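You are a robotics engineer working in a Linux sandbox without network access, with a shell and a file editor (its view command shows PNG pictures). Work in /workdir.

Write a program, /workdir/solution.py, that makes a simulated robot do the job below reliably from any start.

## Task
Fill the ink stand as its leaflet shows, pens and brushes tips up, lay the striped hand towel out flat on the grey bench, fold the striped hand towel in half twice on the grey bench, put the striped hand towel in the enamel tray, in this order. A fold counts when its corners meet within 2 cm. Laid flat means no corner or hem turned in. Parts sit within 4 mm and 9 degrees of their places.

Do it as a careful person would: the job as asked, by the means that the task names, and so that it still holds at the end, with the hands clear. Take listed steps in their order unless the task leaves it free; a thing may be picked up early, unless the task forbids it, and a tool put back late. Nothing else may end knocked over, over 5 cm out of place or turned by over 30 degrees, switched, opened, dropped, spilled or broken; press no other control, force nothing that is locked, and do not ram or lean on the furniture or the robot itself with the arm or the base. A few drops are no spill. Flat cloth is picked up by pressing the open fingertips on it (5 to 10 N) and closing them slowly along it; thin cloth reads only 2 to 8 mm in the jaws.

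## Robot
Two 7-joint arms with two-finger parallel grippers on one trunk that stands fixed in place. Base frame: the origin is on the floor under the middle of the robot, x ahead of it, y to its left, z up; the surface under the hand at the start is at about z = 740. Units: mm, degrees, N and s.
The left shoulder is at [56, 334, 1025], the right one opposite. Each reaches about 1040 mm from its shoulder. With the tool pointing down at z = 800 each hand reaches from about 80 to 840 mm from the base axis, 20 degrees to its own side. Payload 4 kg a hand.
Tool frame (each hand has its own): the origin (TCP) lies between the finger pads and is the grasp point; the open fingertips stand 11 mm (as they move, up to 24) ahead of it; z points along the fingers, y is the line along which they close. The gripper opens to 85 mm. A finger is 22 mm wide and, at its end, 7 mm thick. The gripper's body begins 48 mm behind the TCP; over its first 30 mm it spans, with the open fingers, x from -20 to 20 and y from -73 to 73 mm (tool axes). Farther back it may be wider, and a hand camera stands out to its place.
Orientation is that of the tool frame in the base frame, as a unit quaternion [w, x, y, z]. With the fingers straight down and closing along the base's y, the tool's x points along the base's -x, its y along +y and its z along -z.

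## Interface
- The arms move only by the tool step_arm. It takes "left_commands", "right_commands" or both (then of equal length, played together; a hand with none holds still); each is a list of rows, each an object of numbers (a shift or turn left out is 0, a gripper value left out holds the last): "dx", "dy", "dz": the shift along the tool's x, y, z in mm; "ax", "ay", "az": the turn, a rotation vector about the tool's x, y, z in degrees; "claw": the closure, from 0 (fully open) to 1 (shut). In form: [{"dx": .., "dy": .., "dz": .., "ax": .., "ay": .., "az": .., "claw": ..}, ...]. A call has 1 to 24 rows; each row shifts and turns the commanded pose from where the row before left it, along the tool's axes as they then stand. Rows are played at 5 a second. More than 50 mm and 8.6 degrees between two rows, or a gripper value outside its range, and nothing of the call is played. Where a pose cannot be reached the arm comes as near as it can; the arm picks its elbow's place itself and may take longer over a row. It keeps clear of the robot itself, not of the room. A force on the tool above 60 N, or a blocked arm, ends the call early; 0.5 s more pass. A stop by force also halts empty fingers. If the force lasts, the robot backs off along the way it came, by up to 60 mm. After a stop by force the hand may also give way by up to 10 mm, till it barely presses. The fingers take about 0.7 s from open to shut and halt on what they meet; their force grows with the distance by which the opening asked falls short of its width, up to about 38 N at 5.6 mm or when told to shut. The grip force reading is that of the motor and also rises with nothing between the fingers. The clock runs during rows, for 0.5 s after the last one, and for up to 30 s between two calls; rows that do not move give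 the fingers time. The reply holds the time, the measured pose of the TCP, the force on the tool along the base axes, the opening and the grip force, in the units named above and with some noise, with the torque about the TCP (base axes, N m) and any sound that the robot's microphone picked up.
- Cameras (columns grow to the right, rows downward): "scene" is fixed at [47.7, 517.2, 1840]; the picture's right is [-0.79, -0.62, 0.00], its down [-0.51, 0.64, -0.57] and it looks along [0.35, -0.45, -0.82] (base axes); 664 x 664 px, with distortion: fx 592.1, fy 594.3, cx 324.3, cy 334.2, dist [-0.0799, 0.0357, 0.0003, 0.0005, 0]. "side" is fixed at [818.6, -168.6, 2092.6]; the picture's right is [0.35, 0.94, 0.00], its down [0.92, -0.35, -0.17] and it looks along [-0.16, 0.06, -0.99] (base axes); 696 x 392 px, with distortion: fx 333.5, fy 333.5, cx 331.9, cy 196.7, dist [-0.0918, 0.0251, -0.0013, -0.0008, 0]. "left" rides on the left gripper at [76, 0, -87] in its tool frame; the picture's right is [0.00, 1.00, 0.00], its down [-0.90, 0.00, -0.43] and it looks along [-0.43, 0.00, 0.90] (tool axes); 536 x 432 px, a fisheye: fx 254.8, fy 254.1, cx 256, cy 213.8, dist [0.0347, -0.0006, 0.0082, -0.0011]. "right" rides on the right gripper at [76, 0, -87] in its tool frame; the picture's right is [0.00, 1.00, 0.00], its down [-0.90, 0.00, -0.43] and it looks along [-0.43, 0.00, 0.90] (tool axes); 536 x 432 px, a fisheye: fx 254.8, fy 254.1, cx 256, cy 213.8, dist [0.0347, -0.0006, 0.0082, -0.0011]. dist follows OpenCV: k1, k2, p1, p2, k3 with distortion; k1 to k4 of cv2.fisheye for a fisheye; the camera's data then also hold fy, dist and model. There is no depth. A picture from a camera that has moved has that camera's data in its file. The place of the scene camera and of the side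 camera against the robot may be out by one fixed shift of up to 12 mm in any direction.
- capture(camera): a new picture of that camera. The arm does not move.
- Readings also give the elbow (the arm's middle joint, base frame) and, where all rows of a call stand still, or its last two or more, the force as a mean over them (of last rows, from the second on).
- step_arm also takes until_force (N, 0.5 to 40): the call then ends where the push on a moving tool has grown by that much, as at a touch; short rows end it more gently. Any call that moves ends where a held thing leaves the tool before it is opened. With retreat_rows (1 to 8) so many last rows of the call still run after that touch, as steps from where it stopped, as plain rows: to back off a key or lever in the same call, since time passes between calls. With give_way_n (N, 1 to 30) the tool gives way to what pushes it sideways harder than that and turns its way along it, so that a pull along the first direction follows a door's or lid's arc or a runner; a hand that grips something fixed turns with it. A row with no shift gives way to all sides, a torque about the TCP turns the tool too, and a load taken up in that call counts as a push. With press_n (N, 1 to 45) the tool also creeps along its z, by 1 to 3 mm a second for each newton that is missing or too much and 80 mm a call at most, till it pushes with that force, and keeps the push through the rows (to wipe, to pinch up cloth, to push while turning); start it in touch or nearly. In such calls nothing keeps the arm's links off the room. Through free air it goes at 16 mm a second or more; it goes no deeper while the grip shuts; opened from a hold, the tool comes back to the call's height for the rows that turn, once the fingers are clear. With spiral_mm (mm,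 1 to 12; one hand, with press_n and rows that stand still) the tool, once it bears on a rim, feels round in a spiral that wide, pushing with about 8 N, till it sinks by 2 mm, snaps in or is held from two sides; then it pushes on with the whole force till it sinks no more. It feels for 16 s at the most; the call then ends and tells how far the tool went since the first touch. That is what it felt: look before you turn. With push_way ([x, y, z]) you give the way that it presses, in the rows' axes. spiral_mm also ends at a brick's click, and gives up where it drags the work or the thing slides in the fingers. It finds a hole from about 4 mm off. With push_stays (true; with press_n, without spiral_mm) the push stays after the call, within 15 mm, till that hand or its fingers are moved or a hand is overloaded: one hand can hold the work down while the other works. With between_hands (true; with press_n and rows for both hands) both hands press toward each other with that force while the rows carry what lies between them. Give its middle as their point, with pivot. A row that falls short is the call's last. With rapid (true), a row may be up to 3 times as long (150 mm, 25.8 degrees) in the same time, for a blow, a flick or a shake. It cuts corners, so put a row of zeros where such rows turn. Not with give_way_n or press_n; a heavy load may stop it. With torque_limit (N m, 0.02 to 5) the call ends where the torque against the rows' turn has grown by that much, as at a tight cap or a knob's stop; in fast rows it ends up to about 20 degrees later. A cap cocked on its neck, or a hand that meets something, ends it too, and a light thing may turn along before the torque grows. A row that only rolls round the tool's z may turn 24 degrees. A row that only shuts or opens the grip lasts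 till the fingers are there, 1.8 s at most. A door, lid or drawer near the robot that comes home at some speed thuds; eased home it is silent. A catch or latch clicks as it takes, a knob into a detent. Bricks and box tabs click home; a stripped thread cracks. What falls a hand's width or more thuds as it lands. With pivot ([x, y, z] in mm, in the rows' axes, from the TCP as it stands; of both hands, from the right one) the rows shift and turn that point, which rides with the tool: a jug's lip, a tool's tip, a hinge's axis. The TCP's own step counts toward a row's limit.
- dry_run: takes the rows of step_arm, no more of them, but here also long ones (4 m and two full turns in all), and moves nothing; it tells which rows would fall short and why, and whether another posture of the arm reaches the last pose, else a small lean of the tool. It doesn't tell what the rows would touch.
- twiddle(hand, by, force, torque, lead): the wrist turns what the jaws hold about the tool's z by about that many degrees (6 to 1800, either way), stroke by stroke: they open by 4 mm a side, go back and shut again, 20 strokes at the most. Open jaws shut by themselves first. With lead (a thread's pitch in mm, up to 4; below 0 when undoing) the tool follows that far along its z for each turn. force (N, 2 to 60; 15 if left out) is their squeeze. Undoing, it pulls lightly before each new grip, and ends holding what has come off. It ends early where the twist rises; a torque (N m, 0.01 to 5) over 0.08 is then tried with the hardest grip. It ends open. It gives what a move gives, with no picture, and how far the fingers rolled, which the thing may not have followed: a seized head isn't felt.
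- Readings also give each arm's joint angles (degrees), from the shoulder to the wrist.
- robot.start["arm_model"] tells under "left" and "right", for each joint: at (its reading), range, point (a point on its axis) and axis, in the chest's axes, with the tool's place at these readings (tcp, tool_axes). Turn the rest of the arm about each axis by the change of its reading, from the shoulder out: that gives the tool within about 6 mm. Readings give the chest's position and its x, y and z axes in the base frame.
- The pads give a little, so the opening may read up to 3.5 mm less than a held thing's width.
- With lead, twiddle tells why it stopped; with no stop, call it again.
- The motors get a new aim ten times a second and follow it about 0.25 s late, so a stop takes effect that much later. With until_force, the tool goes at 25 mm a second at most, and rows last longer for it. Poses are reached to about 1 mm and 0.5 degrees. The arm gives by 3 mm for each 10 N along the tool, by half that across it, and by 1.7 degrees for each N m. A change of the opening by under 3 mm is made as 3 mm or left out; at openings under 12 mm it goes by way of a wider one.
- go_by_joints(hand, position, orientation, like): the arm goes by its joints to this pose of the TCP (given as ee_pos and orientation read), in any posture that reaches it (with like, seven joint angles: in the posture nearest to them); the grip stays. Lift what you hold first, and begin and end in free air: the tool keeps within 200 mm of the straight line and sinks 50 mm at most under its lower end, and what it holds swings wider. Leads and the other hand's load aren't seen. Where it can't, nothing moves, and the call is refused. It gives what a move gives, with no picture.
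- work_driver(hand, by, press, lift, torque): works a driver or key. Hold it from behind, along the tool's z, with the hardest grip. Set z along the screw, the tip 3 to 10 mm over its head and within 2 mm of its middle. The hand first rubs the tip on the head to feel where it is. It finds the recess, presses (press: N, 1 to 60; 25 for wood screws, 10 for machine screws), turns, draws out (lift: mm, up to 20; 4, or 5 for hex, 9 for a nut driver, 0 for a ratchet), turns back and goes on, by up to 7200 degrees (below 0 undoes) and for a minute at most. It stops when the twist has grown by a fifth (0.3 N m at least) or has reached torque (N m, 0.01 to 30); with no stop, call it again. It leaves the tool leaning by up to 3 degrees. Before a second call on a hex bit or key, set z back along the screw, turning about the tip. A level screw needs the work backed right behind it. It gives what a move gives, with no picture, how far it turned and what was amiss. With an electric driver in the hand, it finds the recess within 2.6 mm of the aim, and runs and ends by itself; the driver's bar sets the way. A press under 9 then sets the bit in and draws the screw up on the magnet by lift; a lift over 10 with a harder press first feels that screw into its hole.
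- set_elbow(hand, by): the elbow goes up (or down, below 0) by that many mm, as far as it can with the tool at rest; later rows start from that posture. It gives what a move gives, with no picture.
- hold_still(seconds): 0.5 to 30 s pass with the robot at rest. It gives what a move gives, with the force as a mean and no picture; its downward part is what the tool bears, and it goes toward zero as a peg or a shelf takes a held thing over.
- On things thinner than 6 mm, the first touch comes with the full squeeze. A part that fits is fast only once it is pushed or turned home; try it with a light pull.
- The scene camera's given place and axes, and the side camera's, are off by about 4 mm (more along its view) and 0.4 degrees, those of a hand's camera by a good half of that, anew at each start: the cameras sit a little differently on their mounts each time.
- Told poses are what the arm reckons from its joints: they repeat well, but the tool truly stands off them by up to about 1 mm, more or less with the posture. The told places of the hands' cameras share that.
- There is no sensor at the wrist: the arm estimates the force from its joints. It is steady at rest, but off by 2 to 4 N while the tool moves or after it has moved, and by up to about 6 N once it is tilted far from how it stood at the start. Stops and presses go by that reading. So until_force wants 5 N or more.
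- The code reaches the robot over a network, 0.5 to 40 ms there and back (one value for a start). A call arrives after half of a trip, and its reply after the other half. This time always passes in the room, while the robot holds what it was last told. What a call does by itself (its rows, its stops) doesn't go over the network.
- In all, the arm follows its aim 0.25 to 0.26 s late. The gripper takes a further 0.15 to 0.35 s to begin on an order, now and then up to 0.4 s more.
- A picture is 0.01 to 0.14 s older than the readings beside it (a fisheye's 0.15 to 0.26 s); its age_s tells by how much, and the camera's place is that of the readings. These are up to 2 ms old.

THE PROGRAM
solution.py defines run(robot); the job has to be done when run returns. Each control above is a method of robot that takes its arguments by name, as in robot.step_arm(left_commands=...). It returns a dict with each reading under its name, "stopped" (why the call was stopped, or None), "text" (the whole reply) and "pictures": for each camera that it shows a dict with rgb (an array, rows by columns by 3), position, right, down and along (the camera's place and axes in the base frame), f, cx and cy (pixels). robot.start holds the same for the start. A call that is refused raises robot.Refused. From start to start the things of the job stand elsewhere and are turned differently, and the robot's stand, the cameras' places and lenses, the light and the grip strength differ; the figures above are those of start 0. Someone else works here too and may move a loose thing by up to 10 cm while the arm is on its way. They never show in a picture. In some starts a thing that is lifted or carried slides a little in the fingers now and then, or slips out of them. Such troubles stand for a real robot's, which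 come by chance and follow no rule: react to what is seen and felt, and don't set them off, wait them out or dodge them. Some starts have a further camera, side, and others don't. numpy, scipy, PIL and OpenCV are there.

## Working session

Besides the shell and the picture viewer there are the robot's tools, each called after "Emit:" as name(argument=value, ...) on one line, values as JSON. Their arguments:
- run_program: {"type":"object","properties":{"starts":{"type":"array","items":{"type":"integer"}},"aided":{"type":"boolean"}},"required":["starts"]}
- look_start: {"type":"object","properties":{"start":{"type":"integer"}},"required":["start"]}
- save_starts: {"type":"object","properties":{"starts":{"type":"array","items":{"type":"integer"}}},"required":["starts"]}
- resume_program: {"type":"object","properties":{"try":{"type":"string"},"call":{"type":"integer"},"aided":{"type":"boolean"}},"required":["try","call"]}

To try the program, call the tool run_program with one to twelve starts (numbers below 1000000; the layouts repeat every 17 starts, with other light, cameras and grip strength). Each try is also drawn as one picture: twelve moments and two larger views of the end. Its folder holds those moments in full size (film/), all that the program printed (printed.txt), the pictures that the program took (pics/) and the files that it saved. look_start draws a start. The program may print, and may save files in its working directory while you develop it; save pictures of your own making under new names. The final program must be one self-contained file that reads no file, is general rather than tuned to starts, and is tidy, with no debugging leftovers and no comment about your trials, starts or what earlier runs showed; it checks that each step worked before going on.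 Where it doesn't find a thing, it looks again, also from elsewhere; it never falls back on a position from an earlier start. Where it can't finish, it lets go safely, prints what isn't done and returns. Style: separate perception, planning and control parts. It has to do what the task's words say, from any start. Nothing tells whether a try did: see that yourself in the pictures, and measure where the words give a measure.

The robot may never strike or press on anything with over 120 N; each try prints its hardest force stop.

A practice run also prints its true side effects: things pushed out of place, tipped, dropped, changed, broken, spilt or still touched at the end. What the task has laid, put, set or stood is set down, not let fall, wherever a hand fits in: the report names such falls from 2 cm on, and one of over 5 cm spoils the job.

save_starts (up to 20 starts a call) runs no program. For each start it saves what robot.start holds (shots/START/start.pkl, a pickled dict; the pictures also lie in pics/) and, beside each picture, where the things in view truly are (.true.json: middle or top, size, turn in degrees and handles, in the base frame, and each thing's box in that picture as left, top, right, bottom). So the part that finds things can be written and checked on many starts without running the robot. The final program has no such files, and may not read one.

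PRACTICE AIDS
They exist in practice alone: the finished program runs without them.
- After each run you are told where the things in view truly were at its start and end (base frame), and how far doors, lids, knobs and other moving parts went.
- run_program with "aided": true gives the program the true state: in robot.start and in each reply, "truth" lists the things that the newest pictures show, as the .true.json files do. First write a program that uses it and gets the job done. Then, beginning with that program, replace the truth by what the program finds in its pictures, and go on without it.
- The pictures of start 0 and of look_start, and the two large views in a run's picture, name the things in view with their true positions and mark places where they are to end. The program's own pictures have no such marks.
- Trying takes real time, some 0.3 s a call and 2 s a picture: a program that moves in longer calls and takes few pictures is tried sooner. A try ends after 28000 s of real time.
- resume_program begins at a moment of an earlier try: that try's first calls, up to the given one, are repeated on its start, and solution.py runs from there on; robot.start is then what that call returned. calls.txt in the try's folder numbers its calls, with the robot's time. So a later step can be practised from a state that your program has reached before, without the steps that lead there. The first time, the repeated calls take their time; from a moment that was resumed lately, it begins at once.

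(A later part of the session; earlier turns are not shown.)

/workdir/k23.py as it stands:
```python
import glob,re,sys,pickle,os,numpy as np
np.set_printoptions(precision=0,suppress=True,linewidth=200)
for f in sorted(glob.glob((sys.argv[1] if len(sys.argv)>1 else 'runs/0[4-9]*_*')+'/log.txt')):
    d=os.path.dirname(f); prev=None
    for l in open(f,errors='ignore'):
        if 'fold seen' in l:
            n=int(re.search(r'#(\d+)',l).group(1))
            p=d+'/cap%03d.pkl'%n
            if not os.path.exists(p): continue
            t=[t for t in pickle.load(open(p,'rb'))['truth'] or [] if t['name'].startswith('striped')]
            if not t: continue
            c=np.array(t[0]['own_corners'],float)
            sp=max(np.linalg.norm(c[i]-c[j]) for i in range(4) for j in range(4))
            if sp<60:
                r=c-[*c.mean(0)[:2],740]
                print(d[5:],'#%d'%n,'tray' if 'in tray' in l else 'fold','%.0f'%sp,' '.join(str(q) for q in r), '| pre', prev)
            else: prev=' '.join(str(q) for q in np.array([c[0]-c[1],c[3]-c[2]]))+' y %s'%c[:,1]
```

```bash
cd /workdir; cat src/e2_stand.py; sed -n 120,200p runs/077_start218/log.txt | cut -c1-190
```

```text
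class StandFiller:
    """The first step: every part into its seat, in the leaflet's order."""

    def __init__(self, worker):
        self.worker, self.hands = worker, worker.hands

    @property
    def scene(self):
        return self.worker.scene

    def run(self):
        for attempt in range(4):
            if self.scene.stand is None and attempt:
                self.worker.survey(aside=40.0 * (-1) ** attempt)
            elif towel_in_the_way(self.scene):
                self.move_towel_aside()
        if self.scene.stand is None:
            raise Unfinished("the ink stand was not found")
        self.calibrate()
        self.fill()

    def fill(self):
        """Seat what is not yet in its seat, till a look shows all parts there."""
        for _ in range(3):
            for part in PARTS:
                if part not in self.scene.seated:
                    self.seat(part)
            if self.check():
                return
        raise Unfinished("not in the ink stand: " + ", ".join(part.name for part in PARTS if part not in self.scene.seated))

    def move_towel_aside(self):
        worker, hands, scene = self.worker, self.hands, self.scene
        relief, (place, along) = Relief(scene), towel_siding(scene)
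        for handle in towel_handles(scene):
            facings = [heading(at(handle, 0.0) - shoulder("right")) + turned for turned in (0.0, 45.0, -45.0, 90.0, -90.0)]
            tools = [Pose(at(handle, BENCH_Z + 28.0), tool_axes(facing)) for facing in facings]
            solid = Relief(scene, towel=False)
            tool = max(tools, key=lambda tool: min(4.0, solid.clearance(tool, hand_points(45.0))))
            if not (reachable("right", tool) and worker.travel("right", tool.at_height(BENCH_Z + 115.0), relief, opening=40.0)):
                continue
            hands.move("right", tool.at_height(BENCH_Z + 45.0), until_force=8.0)
            if hands.pose("right").point[2] < BENCH_Z + 56.0 and worker.pinch({"right": tool}, 40.0):
                high = BENCH_Z + 430.0
                facing = heading(at(place, 0.0) - shoulder("right"))
                up, over = leaning_pose("right", at(handle, high), tool.yaw), leaning_pose("right", at(place - along * 15.0, high), facing)
                if hands.move("right", up, over, step=25.0) is None:
                    down = at(place - along * 15.0, BENCH_Z + 200.0), at(place + along * 35.0, BENCH_Z + 55.0)
                    hands.move("right", *(leaning_pose("right", point, facing) for point in down), step=25.0)
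                break
            hands.move("right", tool.at_height(BENCH_Z + 115.0), opening=40.0)
        hands.stay(["right"], 2, opening=55.0)
        worker.survey()

    def find_stand_in(self, view):
        """Fit the stand in one view, from where it was or else from where its colour shows."""
        rough = find_stand(Plan.around([view], self.scene.stand.point, 260.0, STAND_TOP, 2.0))
        fits = [fit_stand([view], start) for start in (self.scene.stand, rough) if start is not None]
        stand, _, agreeing = max(fits, key=lambda fit: fit[2])
        return stand if agreeing > 0.22 else None

    def look_at_stand(self, load=None):
        """Update the stand's frame from a close look; return that view, or None."""
        for higher in (0.0, 90.0, 40.0):
            stand = self.scene.stand
            view = self.worker.look_down("right", stand.point, 215.0 + higher, Relief(self.scene), facing=stand.yaw, load=load)
            found = self.find_stand_in(view) if view else None
            if found is not None:
                self.scene.stand = found
                if distance(found.point, stand.point) < 30.0:
                    return view
        return None

    def calibrate(self):
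        """Find how the right camera sits on its mount, from views of the empty stand."""
        worker = self.worker
        for _ in range(3):
            first = self.look_at_stand()
            stand, relief = self.scene.stand, Relief(self.scene)
            views = [first] + [worker.look_down("right", stand.place(shift), height, relief, facing=stand.yaw + turned)
                               for shift, height, turned in (((-10, 0, 0), 215.0, 90.0), ((-20, 0, 0), 300.0, 0.0), ((-15, -20, 0), 230.0, -75.0))]
            stand, error, agreeing = fit_stand([view for view in views if view is not None], stand, calibrate=True)
            note("calibrate", stand, error, agreeing)
            if agreeing > 0.3:
                self.scene.stand, worker.mount_error["right"] = stand, error
                return

    def examine(self, part, spot):
        """The frame of a part near `spot`, from two close looks; None if it does not show there."""
        worker, relief = self.worker, Relief(self.scene)
        for _ in range(3):
            hand = "right" if distance(spot, shoulder("right")) < 690.0 else "left"
            options = {"facing": 90.0, "tilts": (25.0, 10.0, 0.0)} if part.shape is PEN and hand == "right" else {}
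            first = worker.look_down(hand, spot, 225.0, relief, **options)
            if first is None:
                return None
            spots = loose_spots(part, [first], self.scene, spot - 140.0, spot + 140.0)
            seen = min(spots[:2], key=lambda other: distance(other, spot), default=spot)
            if distance(seen, spot) > 35.0:
                spot = seen
                continue
            beside = Pose(first.tool.point + first.tool.axes[:, 0] * 60.0, first.tool.axes)
            if not (reachable(hand, beside) and relief.clearance(beside, hand_points(85.0)) > 15.0):
                beside = first.tool.shifted(-first.tool.axes[:, 0] * 45.0 + UP * 25.0)
            self.hands.move(hand, beside)
            frame = fit_part(part, [first, worker.look(hand)], seen)
            note("examine", part, frame)
            if frame is not None:
                self.scene.spots[part] = [frame.place(UP * min(part.shape.height / 2, PEN_SHAFT / 2))[:2]]
                return frame
            if not spots:
                return None
        return None

    def locate(self, part):
        """Look for a part where it was; then survey again, from elsewhere, and under the towel."""
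        for attempt in range(4):
            if attempt == 2 and self.scene.towel is not None:
                self.move_towel_aside()
            elif attempt:
                self.worker.survey(aside=(0.0, 45.0, -45.0)[attempt - 1])
            for spot in list(self.scene.spots.get(part, []))[:3]:
                frame = self.examine(part, spot)
                if frame is not None:
                    return frame
        return None

    def seat(self, part):
        """Take a part to its seat. One that lies badly, or is out of the right hand's reach, is first set down anew."""
        for _ in range(9):
            frame = self.locate(part)
            if frame is None:
                return
            scene = self.scene
            if tilt_of(frame) < 8.0 and np.linalg.norm(frame.point - scene.seat_of(part).point) < 7.0:
                scene.seated.add(part)
                return
            relief = Relief(scene, without=part)
            frame, grip, then = plan_pick(part, frame, scene, relief)
            note("plan", part, grip and grip.hand, then)
            if grip is None:
                return
            if not self.pick(grip, frame, relief):
                continue
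            if then == "seat" and self.insert(grip):
                scene.seated.add(part)
                return
            self.set_down(grip, lying=then == "lay" or part.shape is PEN)

    def holds(self, grip):
        """Whether the part is between the fingers as it was gripped."""
        width = grip.part.shape.width
        return width - 3.5 < self.hands.opening(grip.hand) < width + 3.5

    def pick(self, grip, frame, relief):
        hands, hand, tool = self.hands, grip.hand, grip.tool_for(frame)
        above = tool.shifted(UP * (25.0 if grip.part.shape is PEN else 42.0))
        if not self.worker.travel(hand, above, relief, opening=grip.opening, then=[tool]):
            return False
        hands.move(hand, tool, until_force=9.0)
        if hands.pose(hand).point[2] < tool.point[2] + 6.0:
            grip.tool = Pose(frame.local(hands.aim[hand].point), grip.tool.axes)
            hands.stay([hand], 3, opening=0.0)
            if self.holds(grip):
                if grip.part.shape is PEN:
                    view = self.worker.look(hand)
                    grip.end_seen = pen_end(view, grip.part, grip.part_in(view.tool))
                hands.move(hand, tool.shifted(UP * 14.0), step=14.0)
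                if self.holds(grip):
                    return True
        hands.stay([hand], 2, opening=grip.opening)
        hands.move(hand, above.shifted(UP * 20.0))
        return False

    def let_go(self, grip):
        """Open a little and leave the part without brushing it."""
        hands, hand = self.hands, grip.hand
        hands.stay([hand], 3, opening=grip.part.shape.width + 13.0)
        tool = hands.aim[hand]
        upright = tilt_of(grip.part_in(tool)) < 45.0
        back = -tool.axes[:, 2] * 48.0 if upright else UP * 45.0
        hands.move(hand, tool.shifted(back), step=16.0)

    def set_down(self, grip, lying):
        """Put the held part on a bare place of the bench, by touch, as it may have slid in the fingers."""
        hands, hand, part = self.hands, grip.hand, grip.part
        relief, tried = Relief(self.scene, without=part), []
        load = np.vstack([grip.load, grip.load - hands.aim[hand].axes.T @ UP * 15.0])
        for _ in range(4):
            self.scene.spots[part] = [hands.pose(hand).point[:2]]
            if hands.opening(hand) < 2.0:
                return
            frame = resting_place(grip, relief, hands.aim[hand].point, BENCH_Z + part.shape.width / 2, lying, tried)
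            if frame is None:
                break
            tool = grip.tool_for(frame)
            tried.append(frame.place(UP * min(part.shape.height, PEN_SHAFT) / 2)[:2])
            if self.worker.travel(hand, tool.shifted(UP * 38.0), relief, load, then=[tool]) and hands.opening(hand) > 2.0:
                self.scene.spots[part] = [tried[-1]]
                break
        hands.move(hand, hands.aim[hand].at_height(BENCH_Z + 5.0), until_force=6.0)
        self.let_go(grip)

    @staticmethod
    def has_slid(grip, view, allowed):
        """Whether a pen sits otherwise in the fingers than when it was gripped; it would then lean and jam in its hole."""
        end = None if grip.end_seen is None else pen_end(view, grip.part, grip.part_in(view.tool))
        if grip.part.shape is PEN: note("end", grip.part, grip.end_seen, end)
        return end is not None and abs(end - grip.end_seen) > allowed

    def insert(self, grip):
        """Lower the held part into its seat; tell whether it is in."""
        hands, hand, part = self.hands, grip.hand, grip.part
        view = self.look_at_stand(grip.load)
        if view is None or not self.holds(grip) or self.has_slid(grip, view, 2.5):
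            return False
        relief = Relief(self.scene, without=part)
        frame = seating_frame(grip, self.scene, relief, hands.opening(hand))
        if frame is None:
            return False
        seated = grip.tool_for(frame)
        beside = self.scene.stand.axes[:, 1] * (17.0 if part.shape is PEN else 0.0)
        over = seated.shifted(beside + UP * (STAND_TOP - SEAT_Z + 12.0))
        if not (self.worker.travel(hand, over, relief, grip.load, then=[seated]) and self.holds(grip)):
            return False
        if self.lower_pen(grip, frame) if part.shape is PEN else self.lower_bottle(grip, seated):
            self.let_go(grip)
            note("seated", part)
            return True
        hands.move(hand, hands.aim[hand].shifted(UP * 30.0), step=15.0)
        hands.forget_press([hand])
        return False

    def press_down(self, hand, force, **options):
        self.hands.stay([hand], 3, press_n=force, push_way=(self.hands.aim[hand].axes.T @ -UP).tolist(), **options)

    def lower_bottle(self, grip, seated):
        """One that lands on the rim is eased in by a spiral. One that has slid in the fingers is home higher up."""
        hands, hand = self.hands, grip.hand
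        hands.move(hand, seated.shifted(-UP * 5.0), until_force=6.0)
        landed = hands.pose(hand).point[2]
        note("touch", grip.part, landed - seated.point[2])
        if self.holds(grip) and landed > seated.point[2] + 7.0:
            self.press_down(hand, 9.0, spiral_mm=5.0)
            note("spiral", grip.part, hands.pose(hand).point[2] - seated.point[2])
        return hands.pose(hand).point[2] < max(seated.point[2] + 13.0, landed - 13.0)

    def lower_pen(self, grip, frame):
        """Stand the pen beside its hole, so that one picture shows both on one level, then shift it by what that shows."""
        hands, hand, part = self.hands, grip.hand, grip.part
        if hands.move(hand, hands.aim[hand].shifted(-UP * 20.0), until_force=6.0) is None:
            return False
        note("touch", part, STAND_TOP - grip.part_in(hands.pose(hand)).point[2])
        view = self.worker.look(hand)
        foot, hole = find_foot(view, part, grip.part_in(view.tool).point), find_hole(view, frame.point)
        note("sight", part, foot is not None and foot - grip.part_in(view.tool).point, hole is not None and hole - frame.point, float(find_hole.score))
        if foot is None or hole is None or self.has_slid(grip, view, 5.5):
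            return False
        on_rim = Pose(view.tool.point + hole - foot, hands.aim[hand].axes)
        hands.move(hand, hands.aim[hand].shifted(UP * 7.0), on_rim.shifted(UP * 7.0), on_rim.shifted(UP * 4.0), step=9.0)
        note("touch", part, "over")
        hands.move(hand, on_rim.shifted(-UP * 25.0), until_force=6.0)
        note("touch", part, on_rim.point[2] - hands.pose(hand).point[2])
        if self.holds(grip) and 1.5 < on_rim.point[2] - hands.pose(hand).point[2] < 16.0:
            self.press_down(hand, 10.0)
            note("spiral", part, on_rim.point[2] - hands.pose(hand).point[2])
        return on_rim.point[2] - hands.pose(hand).point[2] > 13.0

    def check(self):
        """Look at the filled stand from its front; whatever does not show in its seat is no longer counted in."""
        scene = self.scene
        self.look_at_stand()
        view = self.worker.look_down("right", scene.stand.place([-75.0, 0.0, 0.0]), 330.0, Relief(scene), facing=scene.stand.yaw, tilts=(20.0, 10.0, 0.0))
        for part in list(scene.seated):
            if view is not None and not shows_seated(view, scene, part):
                note("not seated", part)
                scene.seated.discard(part)
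                scene.spots[part] = [scene.seat_of(part).point[:2]]
        return len(scene.seated) == len(PARTS)


  #123 cap right examine<locate wall 311
* examine orange [264.9 212.6 763.6] yaw 0.0 tilt 90 ERR [ 0.9 -1.4 -0.4] 0.0 c0.65
* plan orange None None
  #124 t194 R 4 [395.5 201.7 853.4] w85.1 g0 F [ 0.3  0.3 -1.4]  
  #126 cap right look_down<examine wall 317
  #127 t196 R 2 [395.1 255.1 878.8] w85.1 g0 F [-0.9 -0.4 -3. ]  
  #129 cap right examine<locate wall 321
* examine purple [394.  212.2 762.3] yaw 0.0 tilt 90 ERR [ 1.  -1.8 -1.7] 0.0 c0.89
* plan purple None None
  #130 t199 R 3 [309.4 201.8 853.9] w85.1 g0 F [ 1.5  1.7 -0.9]  
  #132 cap right look_down<examine wall 326
  #133 t201 R 2 [309.2 255.4 878.6] w85.1 g0 F [-0.2 -0.5  0.2]  
  #135 cap right examine<locate wall 329
* examine yellow [308.6 212.6 763.8] yaw 0.0 tilt 90 ERR [ 1.6 -1.4 -0.2] 0.0 c0.64
* plan yellow None None
  #136 t206 R 13 [ 484.4 -138.1  868.1] w85.1 g0 F [ 0.4  1.5 -1.4]  
  #138 cap right look_down<look_at_stand wall 337
  #139 t208 R 3 [ 443.6 -143.5  962.3] w85.1 g0 F [ 0.   1.2 -0.2]  
  #141 cap right look_down<check wall 342
  #142 t212 R 14 [350.  202.2 853.3] w85.1 g0 F [0.7 1.9 0.1]  
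  #144 cap right look_down<examine wall 347
  #145 t214 R 2 [349.3 255.7 878.7] w85.1 g0 F [-0.7  0.  -1.3]  
  #147 cap right examine<locate wall 351
* examine green [351.  212.2 761. ] yaw 0.0 tilt 90 ERR [ 1.  -1.8 -3. ] 0.0 c0.88
* plan green None None
  #148 t217 R 3 [265.3 201.6 854.4] w85.1 g0 F [-0.4  0.6 -2.3]  
  #150 cap right look_down<examine wall 356
  #151 t219 R 2 [262.7 255.6 877.9] w85.1 g0 F [ 1.3  0.2 -2.7]  
  #153 cap right examine<locate wall 359
* examine orange [265.3 212.6 763.2] yaw 0.0 tilt 90 ERR [ 1.3 -1.4 -0.8] 0.0 c0.62
* plan orange None None
  #154 t222 R 4 [393.5 202.1 854.3] w85.1 g0 F [-1.2  1.7 -0.3]  
  #156 cap right look_down<examine wall 363
  #157 t224 R 2 [392.7 256.1 879.4] w85.1 g0 F [-0.1  0.4 -2.7]  
  #159 cap right examine<locate wall 367
* examine purple [394.1 212.3 761.9] yaw 0.0 tilt 90 ERR [ 1.1 -1.7 -2.1] 0.0 c0.89
* plan purple None None
  #160 t226 R 3 [307.8 201.8 854.1] w85.1 g0 F [ 0.1  1.8 -1.3]  
  #162 cap right look_down<examine wall 372
  #163 t228 R 2 [307.2 256.1 879.3] w85.1 g0 F [-0.8  0.6 -1.4]  
  #165 cap right examine<locate wall 376
* examine yellow [308.9 212.6 764.5] yaw 0.0 tilt 90 ERR [ 1.9 -1.4  0.5] 0.0 c0.59
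* plan yellow None None
  #166 t233 R 13 [ 484.9 -138.5  868.6] w85.1 g0 F [-0.1  1.5 -0.5]  
  #168 cap right look_down<look_at_stand wall 382
  #169 t235 R 3 [ 444.7 -143.4  963.1] w85.1 g0 F [1.3 0.6 0.4]  
  #171 cap right look_down<check wall 386
  #172 t240 R 14 [350.  202.5 853.5] w85.1 g0 F [-0.2  2.2 -0.2]  
  #174 cap right look_down<examine wall 391
  #175 t242 R 2 [349.9 255.7 879.6] w85.1 g0 F [ 0.3  0.6 -2.5]  
  #177 cap right examine<locate wall 394
* examine green [351.1 212.3 762.5] yaw 0.0 tilt 90 ERR [ 1.1 -1.7 -1.5] 0.0 c0.89
* plan green None None
  #178 t244 R 3 [264.7 201.7 854.2] w85.1 g0 F [-0.4  2.4  0.7]  
  #180 cap right look_down<examine wall 398
  #181 t246 R 2 [263.5 255.2 878.8] w85.1 g0 F [ 0.5  0.6 -1.6]  
  #183 cap right examine<locate wall 403
* examine orange [265.1 212.6 763.8] yaw 0.0 tilt 90 ERR [ 1.1 -1.4 -0.2] 0.0 c0.63
* plan orange None None
  #184 t249 R 4 [393.4 202.1 853.9] w85.1 g0 F [-1.1  1.  -2.2]  
  #186 cap right look_down<examine wall 407
  #187 t251 R 2 [393.  255.7 879.4] w85.1 g0 F [ 0.4 -0.7 -0.1]  
  #189 cap right examine<locate wall 410
* examine purple [394.  212.3 762.6] yaw 0.0 tilt 90 ERR [ 1.  -1.7 -1.4] 0.0 c0.88
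* plan purple None None
  #190 t254 R 3 [308.9 201.5 854.9] w85.1 g0 F [-0.6 -0.1 -0.3]  
  #192 cap right look_down<examine wall 414
  #193 t256 R 2 [306.7 254.5 878.9] w85.1 g0 F [-0.7  1.1 -0.8]  
  #195 cap right examine<locate wall 418
* examine yellow [308.9 212.6 763.7] yaw 0.0 tilt 90 ERR [ 1.9 -1.4 -0.3] 0.0 c0.60
* plan yellow None None
  #196 t260 R 13 [ 485.9 -138.2  868.9] w85.1 g0 F [-1.4  2.1  0.3]  
  #198 cap right look_down<look_at_stand wall 424
  #199 t263 R 3 [ 444.4 -143.7  963.1] w85.1 g0 F [0.1 2.2 0.5]  
  #201 cap right look_down<check wall 427
* STAND UNFINISHED not in the ink stand: green dip pen, orange dip pen, purple ink brush, yellow ink brush
  #202 t266 R 6 [ 430.7 -351.  1078.1] w85.1 g0 F [-0.3  1.7 -0.4]  
  #203 t268 L 5 [ 429.7  279.3 1077.1] w84.7 g0 F [-1.5 -1.3  2.1]  
  #205 cap left survey<__init__ wall 435
  #207 cap right survey<__init__ wall 437
  #208 t273 L 5 [ 377.2  487.2 1080.9] w84.7 g0 F [-0.4 -0.1 -0.9]  
```

```bash
cd /workdir; python3 k23.py 'runs/077*'; for d in runs/077_*; do echo "== $d"; grep  "fold seen\|fold spread\|wings\|again\|fold plan" $d/log.txt | cut -c3-135 | sed 's/meet.*meet/meet/' ; done; python3 -m pylint --version; python3 -m pyflakes --version; python3 -m mypy --version
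```

```text
077_start213 #384 fold 12 [-2.  1.  4.] [-4. -4.  4.] [0. 2. 3.] [6. 1. 1.] | pre [-1.  0.  2.] [5. 4. 1.] y [-312. -312.  -58.  -54.]
077_start213 #400 tray 41 [-14. -10.   6.] [-5. -4.  5.] [1. 1. 6.] [19. 14.  8.] | pre [-1.  0.  2.] [5. 4. 1.] y [-312. -312.  -58.  -54.]
077_start218 #309 fold 26 [-8. -8.  1.] [-12.  -2.   2.] [6. 8. 3.] [14.  4.  5.] | pre [2. 1. 1.] [5. 7. 2.] y [  21.   20. -238. -231.]
077_start218 #551 fold 23 [-9. -0.  7.] [14.  2.  7.] [0. 0. 2.] [-5. -2.  4.] | pre [ 2.  0. -2.] [-3. -2. -4.] y [-233. -233.   23.   21.]
== runs/077_start204
#40 t66 R 3 [590.2  -5.6 794.7] w32.0 g32 F [-0.6 -0.1  2.2] {'press_n': 9.0, 'push_way': [-0.0, 0.0, 1.0], 'spiral_mm': 5.0} in row 
#693 t1126 fold plan [0.0, 0.0] 40.0 [429.  -26.4] 0.0 24.1 meet [249 252 350 348 427 431] diag -3 x [278 277  25  29] | open 0.98 to
#710 t1178 fold seen area 0.50 [352.8 -28.6] 1.4 266.1 180.3 94.5 meet [250 253  10   9 249 254] y [-156 -160   93   94] x [26 24 23 
#710 t1178 fold plan [0.0, 7.0] 40.0 [409.7 -26.4] 0.0 23.2 meet [250 253  10   9 249 254] diag -5 x [26 24 23 21] | open 0.51 top 17
== runs/077_start205
== runs/077_start206
== runs/077_start208
#97 t148 R 3 [606.1 -85.6 789. ] w32.0 g20 F [-0.8 -0.2  1. ] {'press_n': 9.0, 'push_way': [-0.0, 0.0, 1.0], 'spiral_mm': 5.0} in row
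#115 t174 R 3 [ 605.6 -142.6  793.4] w32.0 g20 F [-0.7  0.1  2.5] {'press_n': 9.0, 'push_way': [-0.0, 0.0, 1.0], 'spiral_mm': 5.0} in
== runs/077_start210
== runs/077_start211
== runs/077_start212
== runs/077_start213
#40 t67 R 3 [ 540.6 -143.1  793.1] w32.0 g20 F [0.5 0.7 0.6] {'press_n': 9.0, 'push_way': [0.0, -0.0, 1.0], 'spiral_mm': 5.0} in row 
#343 t597 fold plan [0.0, 0.0] 40.0 [ 383.  -187.7] 0.0 24.1 meet [250 252 351 349 429 432] diag -3 x [285 299  47  35] | open 0.99 t
#361 t654 fold seen area 0.50 [ 308.2 -182. ] -0.3 261.1 180.8 96.6 meet [258 254   2   6 254 258] y [-312 -312  -58  -54] x [21 22 2
#361 t654 fold plan [0.0, 7.0] 40.0 [ 363.7 -187.7] 0.0 23.2 meet [258 254   2   6 254 258] diag -4 x [21 22 21 26] | open 0.51 top 9
#376 t697 wings area 0.26 [95. 94.] [ 232.7 -181.9] true [97 98 90 92] | open 0.36 top 51 z [3 1 1 2]
#384 t719 fold seen area 0.25 [ 331.5 -186.7] 0.0 183.0 134.0 91.1 meet [ 9  7  5  6  3 12] y [-102 -107 -101 -102] x [68 66 71 77] |
#384 t719 fold spread 4.8 meet [ 9  7  5  6  3 12] y [-102 -107 -101 -102] x [68 66 71 77] | open 0.25 top 29 z [4 4 3 1]
#400 t753 fold seen area 0.54 in tray [ 385.4 -494.1] -10.7 False [160.4 131.7] meet [40  7 10 22 18 30] y [-415 -409 -404 -391] x [ 
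again
== runs/077_start214
== runs/077_start217
== runs/077_start218
#269 t394 fold plan [0.0, 0.0] 40.0 [ 383.  -107.9] 0.0 24.1 meet [252 259 350 352 436 432] diag 3 x [ 22  12 271 274] | open 1.0 top
#288 t442 fold seen area 0.50 [ 310.5 -108.2] 0.5 261.2 179.0 97.2 meet [252 258   2   8 259 251] y [  21   20 -238 -231] x [23 21 20
#288 t442 fold plan [0.0, 7.0] 40.0 [ 363.7 -107.9] 0.0 23.2 meet [252 258   2   8 259 251] diag 8 x [23 21 20 25] | open 0.53 top 8 
#301 t486 wings area 0.25 [94.  91.5] [ 235.2 -109.7] true [95 95 92 76] | open 0.35 top 57 z [5 3 1 3]
#309 t508 fold seen area 0.25 [ 341.  -102.7] -3.1 188.0 133.7 89.6 meet [24 19  7  9 20 25] y [-21 -15  -5  -9] x [ 81  77  94 102] 
again
#511 t927 fold plan [0.0, 0.0] 40.0 [ 383.  -107.9] 0.0 24.1 meet [254 256 353 351 431 438] diag -6 x [270 282  26  16] | open 1.0 to
#530 t988 fold seen area 0.50 [ 310.6 -106.3] -0.7 260.3 179.9 97.1 meet [254 256   2   5 256 254] y [-233 -233   23   21] x [22 20 2
#530 t988 fold plan [0.0, 7.0] 40.0 [ 363.7 -107.9] 0.0 23.2 meet [254 256   2   5 256 254] diag 1 x [22 20 26 23] | open 0.52 top 13
#543 t1019 wings area 0.25 [99.5 91.5] [ 236.4 -105.8] true [90 75 94 92] | open 0.35 top 63 z [5 2 4 1]
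#551 t1041 fold seen area 0.26 [ 337.  -108.4] 0.0 180.0 137.0 95.1 meet [ 5 15 23  6 10 19] y [-21 -18 -20 -23] x [68 91 77 72] | op
#551 t1041 fold spread 19.9 meet [ 5 15 23  6 10 19] y [-21 -18 -20 -23] x [68 91 77 72] | open 0.27 top 20 z [7 7 2 4]
again
== runs/077_start220
python3.13: No module named pylint
python3.13: No module named pyflakes
python3.13: No module named mypy
```

```bash
cd /workdir; grep -n "^\* " runs/077_start218/log.txt | sed -n 1,30p | cut -c1-150; grep -n "^\* " runs/077_start213/log.txt | sed -n 14,48p | cut -c1-150;  diff src_049/c1_plan.py src/c1_plan.py; diff src_049/c0_arm.py src/c0_arm.py; diff src_049/b3_scene.py src/b3_scene.py;  diff src_049/e2_stand.py src/e2_stand.py; diff src_049/b2_things.py src/b2_things.py;  diff src_049/b1_view.py src/b1_view.py; ls -d src_0*
```

```text
16:* calibrate [ 559.4 -127.2  753. ] yaw 6.7 tilt 0 ERR [ 1.4 -1.2  0. ] -0.3 [-0.87  1.16 -1.17 -0.16  0.14 -0.01] 0.67
21:* examine black [425.9  53.4 764.7] yaw 4.7 tilt 0 ERR [ 0.9 -0.6 -2.3] 0.7 c0.66
22:* plan black right seat
31:* touch black 0.90 TRUE off [ 1.  -1.3 -0.5] yaw 0 tilt 0 stand [558.0, -126.0] -83.0
34:* seated black TRUE off [ 1.1 -0.3 -0.5] yaw 0 tilt 0 stand [558.0, -127.0] -83.0
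40:* examine red [488.  358.4 752.3] yaw 0.0 tilt 90 ERR [ 2.  -0.6 -3.7] -1.0 c0.67
41:* plan red left stand
42:* strain left 4.67 -3.02 [-47.26  55.13 -23.5   93.7  -26.7   62.93 136.55]
57:* examine red [528.4  56.9 765.1] yaw 29.8 tilt 0 ERR [ 1.4 -1.1 -1.9] -0.2 c0.79
58:* plan red right seat
67:* touch red 1.90 TRUE off [0.6 0.4 0.5] yaw 180 tilt 0 stand [558.0, -127.0] -83.0
70:* seated red TRUE off [ 0.6  0.4 -0.5] yaw 180 tilt 0 stand [558.0, -127.0] -83.0
76:* examine blue [598.1 102.2 762.4] yaw 6.0 tilt 0 ERR [ 2.1 -0.8 -4.6] 0.0 c0.58
77:* plan blue right seat
87:* touch blue 0.90 TRUE off [-0.2 -1.   0.5] yaw -90 tilt 0 stand [558.0, -127.0] -83.0
90:* seated blue TRUE off [-0.2 -1.  -0.5] yaw -90 tilt 0 stand [558.0, -127.0] -83.0
96:* examine white [534.2 230.8 772. ] yaw 0.0 tilt 0 ERR [ 2.2 -1.2 -3. ] 31.0 c0.58
97:* plan white right seat
107:* touch white -1.90 TRUE off [ 1.1 -0.5  8. ] yaw -76 tilt 0 stand [558.0, -128.0] -83.0
110:* seated white TRUE off [0.2 0.6 0. ] yaw -75 tilt 0 stand [558.0, -128.0] -83.0
115:* examine green [350.9 212.3 761.5] yaw 0.0 tilt 90 ERR [ 0.9 -1.7 -2.5] 0.0 c0.88
116:* plan green None None
121:* examine orange [264.9 212.6 763.6] yaw 0.0 tilt 90 ERR [ 0.9 -1.4 -0.4] 0.0 c0.65
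122:* plan orange None None
127:* examine purple [394.  212.2 762.3] yaw 0.0 tilt 90 ERR [ 1.  -1.8 -1.7] 0.0 c0.89
128:* plan purple None None
133:* examine yellow [308.6 212.6 763.8] yaw 0.0 tilt 90 ERR [ 1.6 -1.4 -0.2] 0.0 c0.64
134:* plan yellow None None
143:* examine green [351.  212.2 761. ] yaw 0.0 tilt 90 ERR [ 1.  -1.8 -3. ] 0.0 c0.88
144:* plan green None None
74:* seated blue TRUE off [-0.3 -0.1 -0.5] yaw 90 tilt 0 stand [559.0, -225.0] -87.0
79:* examine white [342.8 -32.8 766. ] yaw 0.0 tilt 0 ERR [0.8 0.2 0. ] 25.0 c0.68
80:* plan white right seat
89:* touch white 15.10 TRUE off [-0.2  0.8  0. ] yaw 194 tilt 0 stand [558.0, -224.0] -87.0
91:* spiral white 14.90 TRUE off [0.2 0.6 0. ] yaw 196 tilt 1 stand [561.0, -218.0] -88.0
101:* examine white [ 619.4 -421.6  766. ] yaw 0.0 tilt 0 ERR [0.4 1.4 0. ] 0.0 c0.68
102:* plan white right seat
111:* touch white 2.90 TRUE off [0.2 0.6 0. ] yaw 193 tilt 0 stand [561.0, -218.0] -88.0
114:* seated white TRUE off [0.2 0.6 0. ] yaw 193 tilt 0 stand [561.0, -218.0] -88.0
119:* examine green [350.2 113.9 761.5] yaw 0.0 tilt 90 ERR [ 0.2 -0.1 -2.5] 0.0 c0.82
120:* plan green right lay
134:* examine green [291.9 268.9 749. ] yaw 0.0 tilt 90 ERR [0.9 0.9 1. ] -32.0 c0.66
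135:* plan green right seat
136:* strain right 3.50 -5.96 [ 36.52  59.89 -22.86  90.18 -65.11  30.17 129.13]
143:* strain right 0.08 -6.99 [  8.22  27.3   -8.88 100.33   5.11  52.76 -17.38]
148:* end green -0.75 -1.50
151:* touch green 1.35 TRUE off [ 1.6 18.  20. ] yaw 181 tilt 2 stand [561.0, -218.0] -88.0
153:* sight green [-0.98  3.51  1.55] [ 0.25  0.25 20.  ] 1.29 TRUE off [ 1.5 17.  20. ] yaw 181 tilt 2 stand [561.0, -218.0] -88.0
154:* end green -0.75 0.00
156:* touch green over TRUE off [ 2.8 -4.1 24. ] yaw 181 tilt 2 stand [561.0, -218.0] -88.0
158:* touch green 10.20 TRUE off [ 3.8 -5.1 10. ] yaw 182 tilt 5 stand [561.0, -218.0] -88.0
160:* spiral green 12.90 TRUE off [ 4.8 -5.2  8. ] yaw 182 tilt 6 stand [561.0, -218.0] -88.0
169:* examine green None c0.66
179:* CRASH Traceback (most recent call last):
210:* #194 t292 inspect right area 0.26 S0.97 h2 f42 c0:2 S0.68 h5 f22 c3:4 | open 0.25 top 61 z [ 2  1 30  3]
211:* #194 t292 open None  None diag -24 | open 0.25 top 61 z [ 2  1 30  3]
218:* #200 t307 took {'right': (2.3, (42.0, 1.0))} lay [  24 -121   13] [  60 -160  -26] r->c0:13 | open 0.25 top 50 z [14  1 29  3]
226:* #209 t329 inspect left area 0.36 C0.75 h15 f78 FALSE C0.44 h8 f64 c2:6 C0.44 h0 f24 c1:6 | open 0.37 top 80 z [61  1  1  1]
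232:* #214 t340 took {'left': (3.2, (78.0, -1.0))} lay [  63 -272   60] [ -25 -177  -10] l->c2:22 | open 0.35 top 80 z [61  1 11  1]
237:* #217 t347 stretched 398.5 | open 0.21 top 307 z [287 176 272 133]
242:* #219 t352 shaken | open 0.22 top 309 z [286 157 276 104]
251:* #228 t367 inspect left area 0.54 C0.96 h0 f78 c1:7 C0.77 h0 f34 c2:7 S0.41 h8 f78 FALSE | open 0.53 top 52 z [38  1  1  1]
257:* #233 t383 took {'left': (2.3, (78.0, 1.0))} lay [  79 -319   37] [-137 -274   -1] l->c1:17 | open 0.51 top 52 z [38  1  2  1]
262:* #236 t389 stretched 337.9 | open 0.09 top 301 z [287 275  81  78]
267:* #238 t394 shaken | open 0.33 top 300 z [286 271  96  94]
src_034
src_046
src_048
src_054
src_058
src_068
src_073
src_076
src_076bdiff: src_049/c1_plan.py: No such file or directory
diff: src_049/c0_arm.py: No such file or directory
diff: src_049/b3_scene.py: No such file or directory
diff: src_049/e2_stand.py: No such file or directory
diff: src_049/b2_things.py: No such file or directory
diff: src_049/b1_view.py: No such file or directory
```

```bash
cd /workdir; sed -n 95,313p src/c1_plan.py
```

```text
        first = joints
        for pose in path_through(arm.hand, [start, leaving]):
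            first = arm.followed(first, pose)
        last, strain = arm.best_posture(first, [arrival] + path_through(arm.hand, [arrival, *goals]), relief.wall)
        swing = [arm.links(first + (last - first) * share)[0] for share in np.linspace(0.0, 1.0, 30)]
        if min(relief.clearance(pose, points) for pose in swing) > 20.0:
            return Swing(leaving, arrival, last, strain)
    return None


def camera_above(hand, point, height, facing, tilt=0.0):
    """The tool pose that puts its camera this high over a point, the wrist leaning away from the camera by `tilt`."""
    axes = tool_axes(facing, -tilt * way(facing))
    return Pose(at(point, BENCH_Z + height) - axes @ CAMERA_MOUNT, axes)


def viewpoint(hand, relief, point, height, facing=None, tilts=(0.0, 15.0, -12.0, 28.0), load=None):
    """A tool pose that is in reach and clear of things, with the camera over a point; None if there is none."""
    points = hand_points(85.0) if load is None else np.vstack([hand_points(20.0), load])
    if facing is None:
        facing = heading(at(point, 0.0) - shoulder(hand))
    for higher in (0.0, 50.0, 100.0, 160.0):
        for turned in (0.0, 40.0, -40.0, 80.0, -80.0, 115.0, -115.0):
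            for tilt in tilts:
                pose = camera_above(hand, point, height + higher, facing + turned, tilt)
                if reachable(hand, pose) and relief.clearance(pose, points) > 20.0:
                    return pose
    return None


@dataclass
class Grip:
    """A hand's hold on a part: the tool's frame in the part's frame."""
    hand: str
    part: Part
    tool: Pose
    opening: float
    end_seen: float = None

    def tool_for(self, frame):
        return Pose(frame.place(self.tool.point), frame.axes @ self.tool.axes)

    def part_in(self, tool):
        axes = tool.axes @ self.tool.axes.T
        return Pose(tool.point - axes @ self.tool.point, axes)

    @property
    def load(self):
        return self.tool.local(np.vstack([*self.part.shape.pieces, UP * self.part.shape.height]))


def on_its_side(frame):
    """The same axis as `frame`, rolled so that x points down and y is level."""
    axis = frame.axes[:, 2]
    level = unit(np.cross(UP, axis))
    return Pose(frame.point, np.array([np.cross(level, axis), level, axis]).T)


def standing_grips(hand, part, tilt=0.0):
    """From above, on the upper part of the body. With the wrist leaning away from the camera by `tilt`, the arm reaches farther."""
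    return [Grip(hand, part, Pose(UP * 47.0, tool_axes(facing, -tilt * way(facing))), part.shape.width + 22.0)
            for facing in range(0, 360, 90 if part.shape is BOTTLE else 15)]


def lying_grips(hand, part, frame, floor, slanted):
    """Across a lying part. A slanted grip comes from the side of its top, so that the hand can then stand it up."""
    grips = []
    for angle, flip in ((40.0, 1.0),) if slanted else ((90.0, 1.0), (90.0, -1.0)):
        cos, sin = way(angle)
        along = {(PEN, True): 62.0, (PEN, False): 60.0, (BOTTLE, True): 37.0, (BOTTLE, False): 20.0, (POT, True): 38.0, (POT, False): 26.0}[part.shape, slanted]
        axes = np.array([[-cos * flip, 0.0, -sin * flip], [0.0, flip, 0.0], [sin, 0.0, -cos]]).T
        lowest = -(frame.axes @ axes @ box_points((-11, 0, 0), (11, 0, FINGER_REACH)).T)[2].min()
        above = max(8.0, floor + 1.5 + lowest - frame.place(UP * (along - 11.0 * slanted))[2])
        grips.append(Grip(hand, part, Pose(np.array([-above, 0.0, along]), axes), part.shape.width + (16.0 if part.shape is PEN else 22.0)))
    return grips


def best_grip(grips, frame, relief, least=-1.0):
    """Of the grips in reach, the one with the most room for the hand and the least roll of the wrist."""
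    scored = []
    for grip in grips:
        tool = grip.tool_for(frame)
        if reachable(grip.hand, tool) and reachable(grip.hand, tool.shifted(UP * 45.0)):
            rooms = [relief.clearance(tool, hand_points(grip.opening + more)) for more in (0.0, 14.0)]
            if rooms[0] > least:
                scored.append((min(rooms[0], 5.0) + 0.3 * min(rooms[1], 5.0) - 0.03 * wrist_roll(grip.hand, tool), grip))
    return max(scored, key=lambda entry: entry[0])[1] if scored else None


def resting_place(grip, relief, near, floor_lying, lying, avoid=()):
    """Where the held part can be set down so that the right hand can take it on from there."""
    part, hand = grip.part, grip.hand

    def cost(places, rooms):
        return 0.25 * np.linalg.norm(places - near[:2], axis=1) - np.minimum(rooms, 90.0)

    for place in relief.free_places(45.0, cost, 400):
        if any(distance(place, spot) < 60.0 for spot in avoid) or not 330.0 < distance(place, shoulder("right")) < 640.0:
            continue
        if lying:
            frames = [lying_frame(place - way(angle) * part.shape.height / 2, floor_lying, angle) for angle in (-90, -60, -120, -30, -150, 0, 180)]
        else:
            frames = [level_frame(place, BENCH_Z, angle) for angle in range(0, 360, 30)]
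            frames.sort(key=lambda frame: wrist_roll(hand, grip.tool_for(frame)))
        for frame in frames:
            tool = grip.tool_for(frame)
            if not reachable(hand, tool, 115.0):
                continue
            points = np.vstack([hand_points(grip.opening), grip.load])
            own_low = tool.place(points)[:, 2].min() - BENCH_Z
            if relief.clearance(tool, points) < min(own_low, 10.0) - 0.5:
                continue
            if not lying or best_grip(lying_grips("right", part, frame, BENCH_Z, True), frame, relief) is not None:
                return frame
    return None


def seating_frame(grip, scene, relief, opening):
    """The part's frame in its seat, turned so that the hand has room.

    A pen's flats go square to the stand, unless the next pen is in already and would hide the hole.
    """
    part = grip.part
    base = facing_and_lean(grip.hand, grip.tool_for(level_frame((0.0, 0.0), 0.0, 0.0)).axes)[0]
    if part.shape is PEN and scene.seated & set(PARTS[PARTS.index(part):]):
        facings = (-60.0, -120.0, -50.0, -130.0)
    elif part.shape is PEN:
        facings = (-60.0, -120.0, -90.0, -75.0, -105.0) if opening > 12.1 else (-90.0, -75.0, -105.0, -60.0)
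    else:
        facings = (0.0, 90.0, -90.0)
    frames = [scene.seat_of(part, facing - base) for facing in facings]
    body = hand_points(grip.opening)
    body = body[body[:, 2] < -30.0]
    frames = [frame for frame in frames if reachable(grip.hand, grip.tool_for(frame), 135.0)]
    return max(frames, key=lambda frame: min(8.0, relief.clearance(grip.tool_for(frame), body)), default=None)


def plan_pick(part, frame, scene, relief):
    """The part's frame as it rests, a grip for it, and whether to "seat" it from there or first "stand" or "lay" it elsewhere."""
    middle = frame.place(UP * part.shape.height / 2)
    floor = scene.floor_under(middle)
    if tilt_of(frame) < 45.0 and part.shape is not PEN:
        floors = {scene.floor_under(middle + at(way(angle) * 19.0, 0.0)) for angle in range(0, 360, 45)}
        level = len(floors) == 1 and tilt_of(frame) < 5.0
        if level and abs(frame.point[2] - floor) < 9.0:
            frame = frame.at_height(floor)
        choices = [(standing_grips("right", part, tilt), "seat") for tilt in (0.0, 16.0) if level]
        choices += [(standing_grips(hand, part, tilt), "stand") for tilt in (0.0, 16.0, 30.0) for hand in ("right", "left")]
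    else:
        frame = on_its_side(frame)
        rest = PEN_REST if floor == BOARD_TOP else floor + 6.0
        if part.shape is PEN and abs(tilt_of(frame) - 90.0) < 3.0 and abs(frame.point[2] - rest) < 7.5:
            frame = frame.at_height(rest)
        choices = [(lying_grips("right", part, frame, floor, True), "seat" if part.shape is PEN else "stand")]
        if part.shape is not PEN:
            choices.append((lying_grips("left", part, frame, floor, True), "stand"))
        choices += [(lying_grips(hand, part, frame, floor, False), "lay") for hand in ("right", "left")]
    solid = Relief(scene, without=part, towel=False)
    for heights, least in ((relief, -1.0), (solid, -1.0), (solid, -30.0)):
        for grips, then in choices:
            grip = best_grip([grip for grip in grips if then != "seat" or seating_frame(grip, scene, solid, 12.0)], frame, heights, least)
            if grip is not None:
                return frame, grip, then
    return frame, None, None


def towel_in_the_way(scene):
    """Whether the towel lies on the stand or against a part that is still to be seated."""
    if scene.towel is None:
        return False
    plan, reach = scene.plan, np.zeros_like(scene.towel)
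    if scene.stand is None:
        return True
    reach |= plan.inside(footprint(scene.stand, STAND_SIZE + 8.0))
    for part, spots in scene.spots.items():
        if part.shape is not PEN and part not in scene.seated:
            if not spots:
                return True
            reach |= plan.near(spots[0], 40.0)
    return plan.area(reach & scene.towel) > 60.0


def towel_handles(scene):
    """Points well inside the heap, away from the stand and the parts, to lift it by."""
    plan, cloth = scene.plan, scene.towel.copy()
    if scene.stand is not None:
        cloth &= ~plan.inside(footprint(scene.stand, STAND_SIZE + 50.0))
    for spots in scene.spots.values():
        if spots:
            cloth &= ~plan.near(spots[0], 45.0)
    depth, handles = ndimage.distance_transform_edt(cloth), []
    while depth.max() > 0 and len(handles) < 4:
        handles.append(plan.xy.reshape(-1, 2)[depth.argmax()])
        depth[plan.near(handles[-1], 45.0)] = 0
    return handles


def leaning_pose(hand, point, facing):
    """The tool at a point, with the wrist leaning towards the shoulder as little as will do."""
    poses = [Pose(point, tool_axes(facing, unit((shoulder(hand) - point)[:2]) * lean)) for lean in (0.0, 10.0, 20.0, 30.0, 40.0)]
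    return next((pose for pose in poses if reachable(hand, pose, 140.0)), poses[0])


def towel_siding(scene):
    """A bare place for the heap while the stand is filled, and the way in which it has the most room."""
    relief = Relief(scene, towel=False)
    taken = relief.room == 0
    if scene.stand is not None:
        lane = level_frame(scene.stand.place([25.0, -150.0, 0.0]), BENCH_Z, scene.stand.yaw)
        taken |= relief.plan.inside(footprint(lane, (90.0, 110.0)))
    room = ndimage.distance_transform_edt(~taken) * relief.CELL
    places = relief.plan.xy
    span = np.linalg.norm(places - shoulder("right")[:2], axis=-1)
    score = np.where((span > 290.0) & (span < 640.0), np.minimum(room, 130.0) - 0.04 * span, -1000.0)
    place = places.reshape(-1, 2)[score.argmax()]
    angle = max(range(0, 180, 15), key=lambda angle: relief.plan.values(room, place + np.outer([-60.0, 60.0], way(angle))).min())
    return place, way(angle)
```

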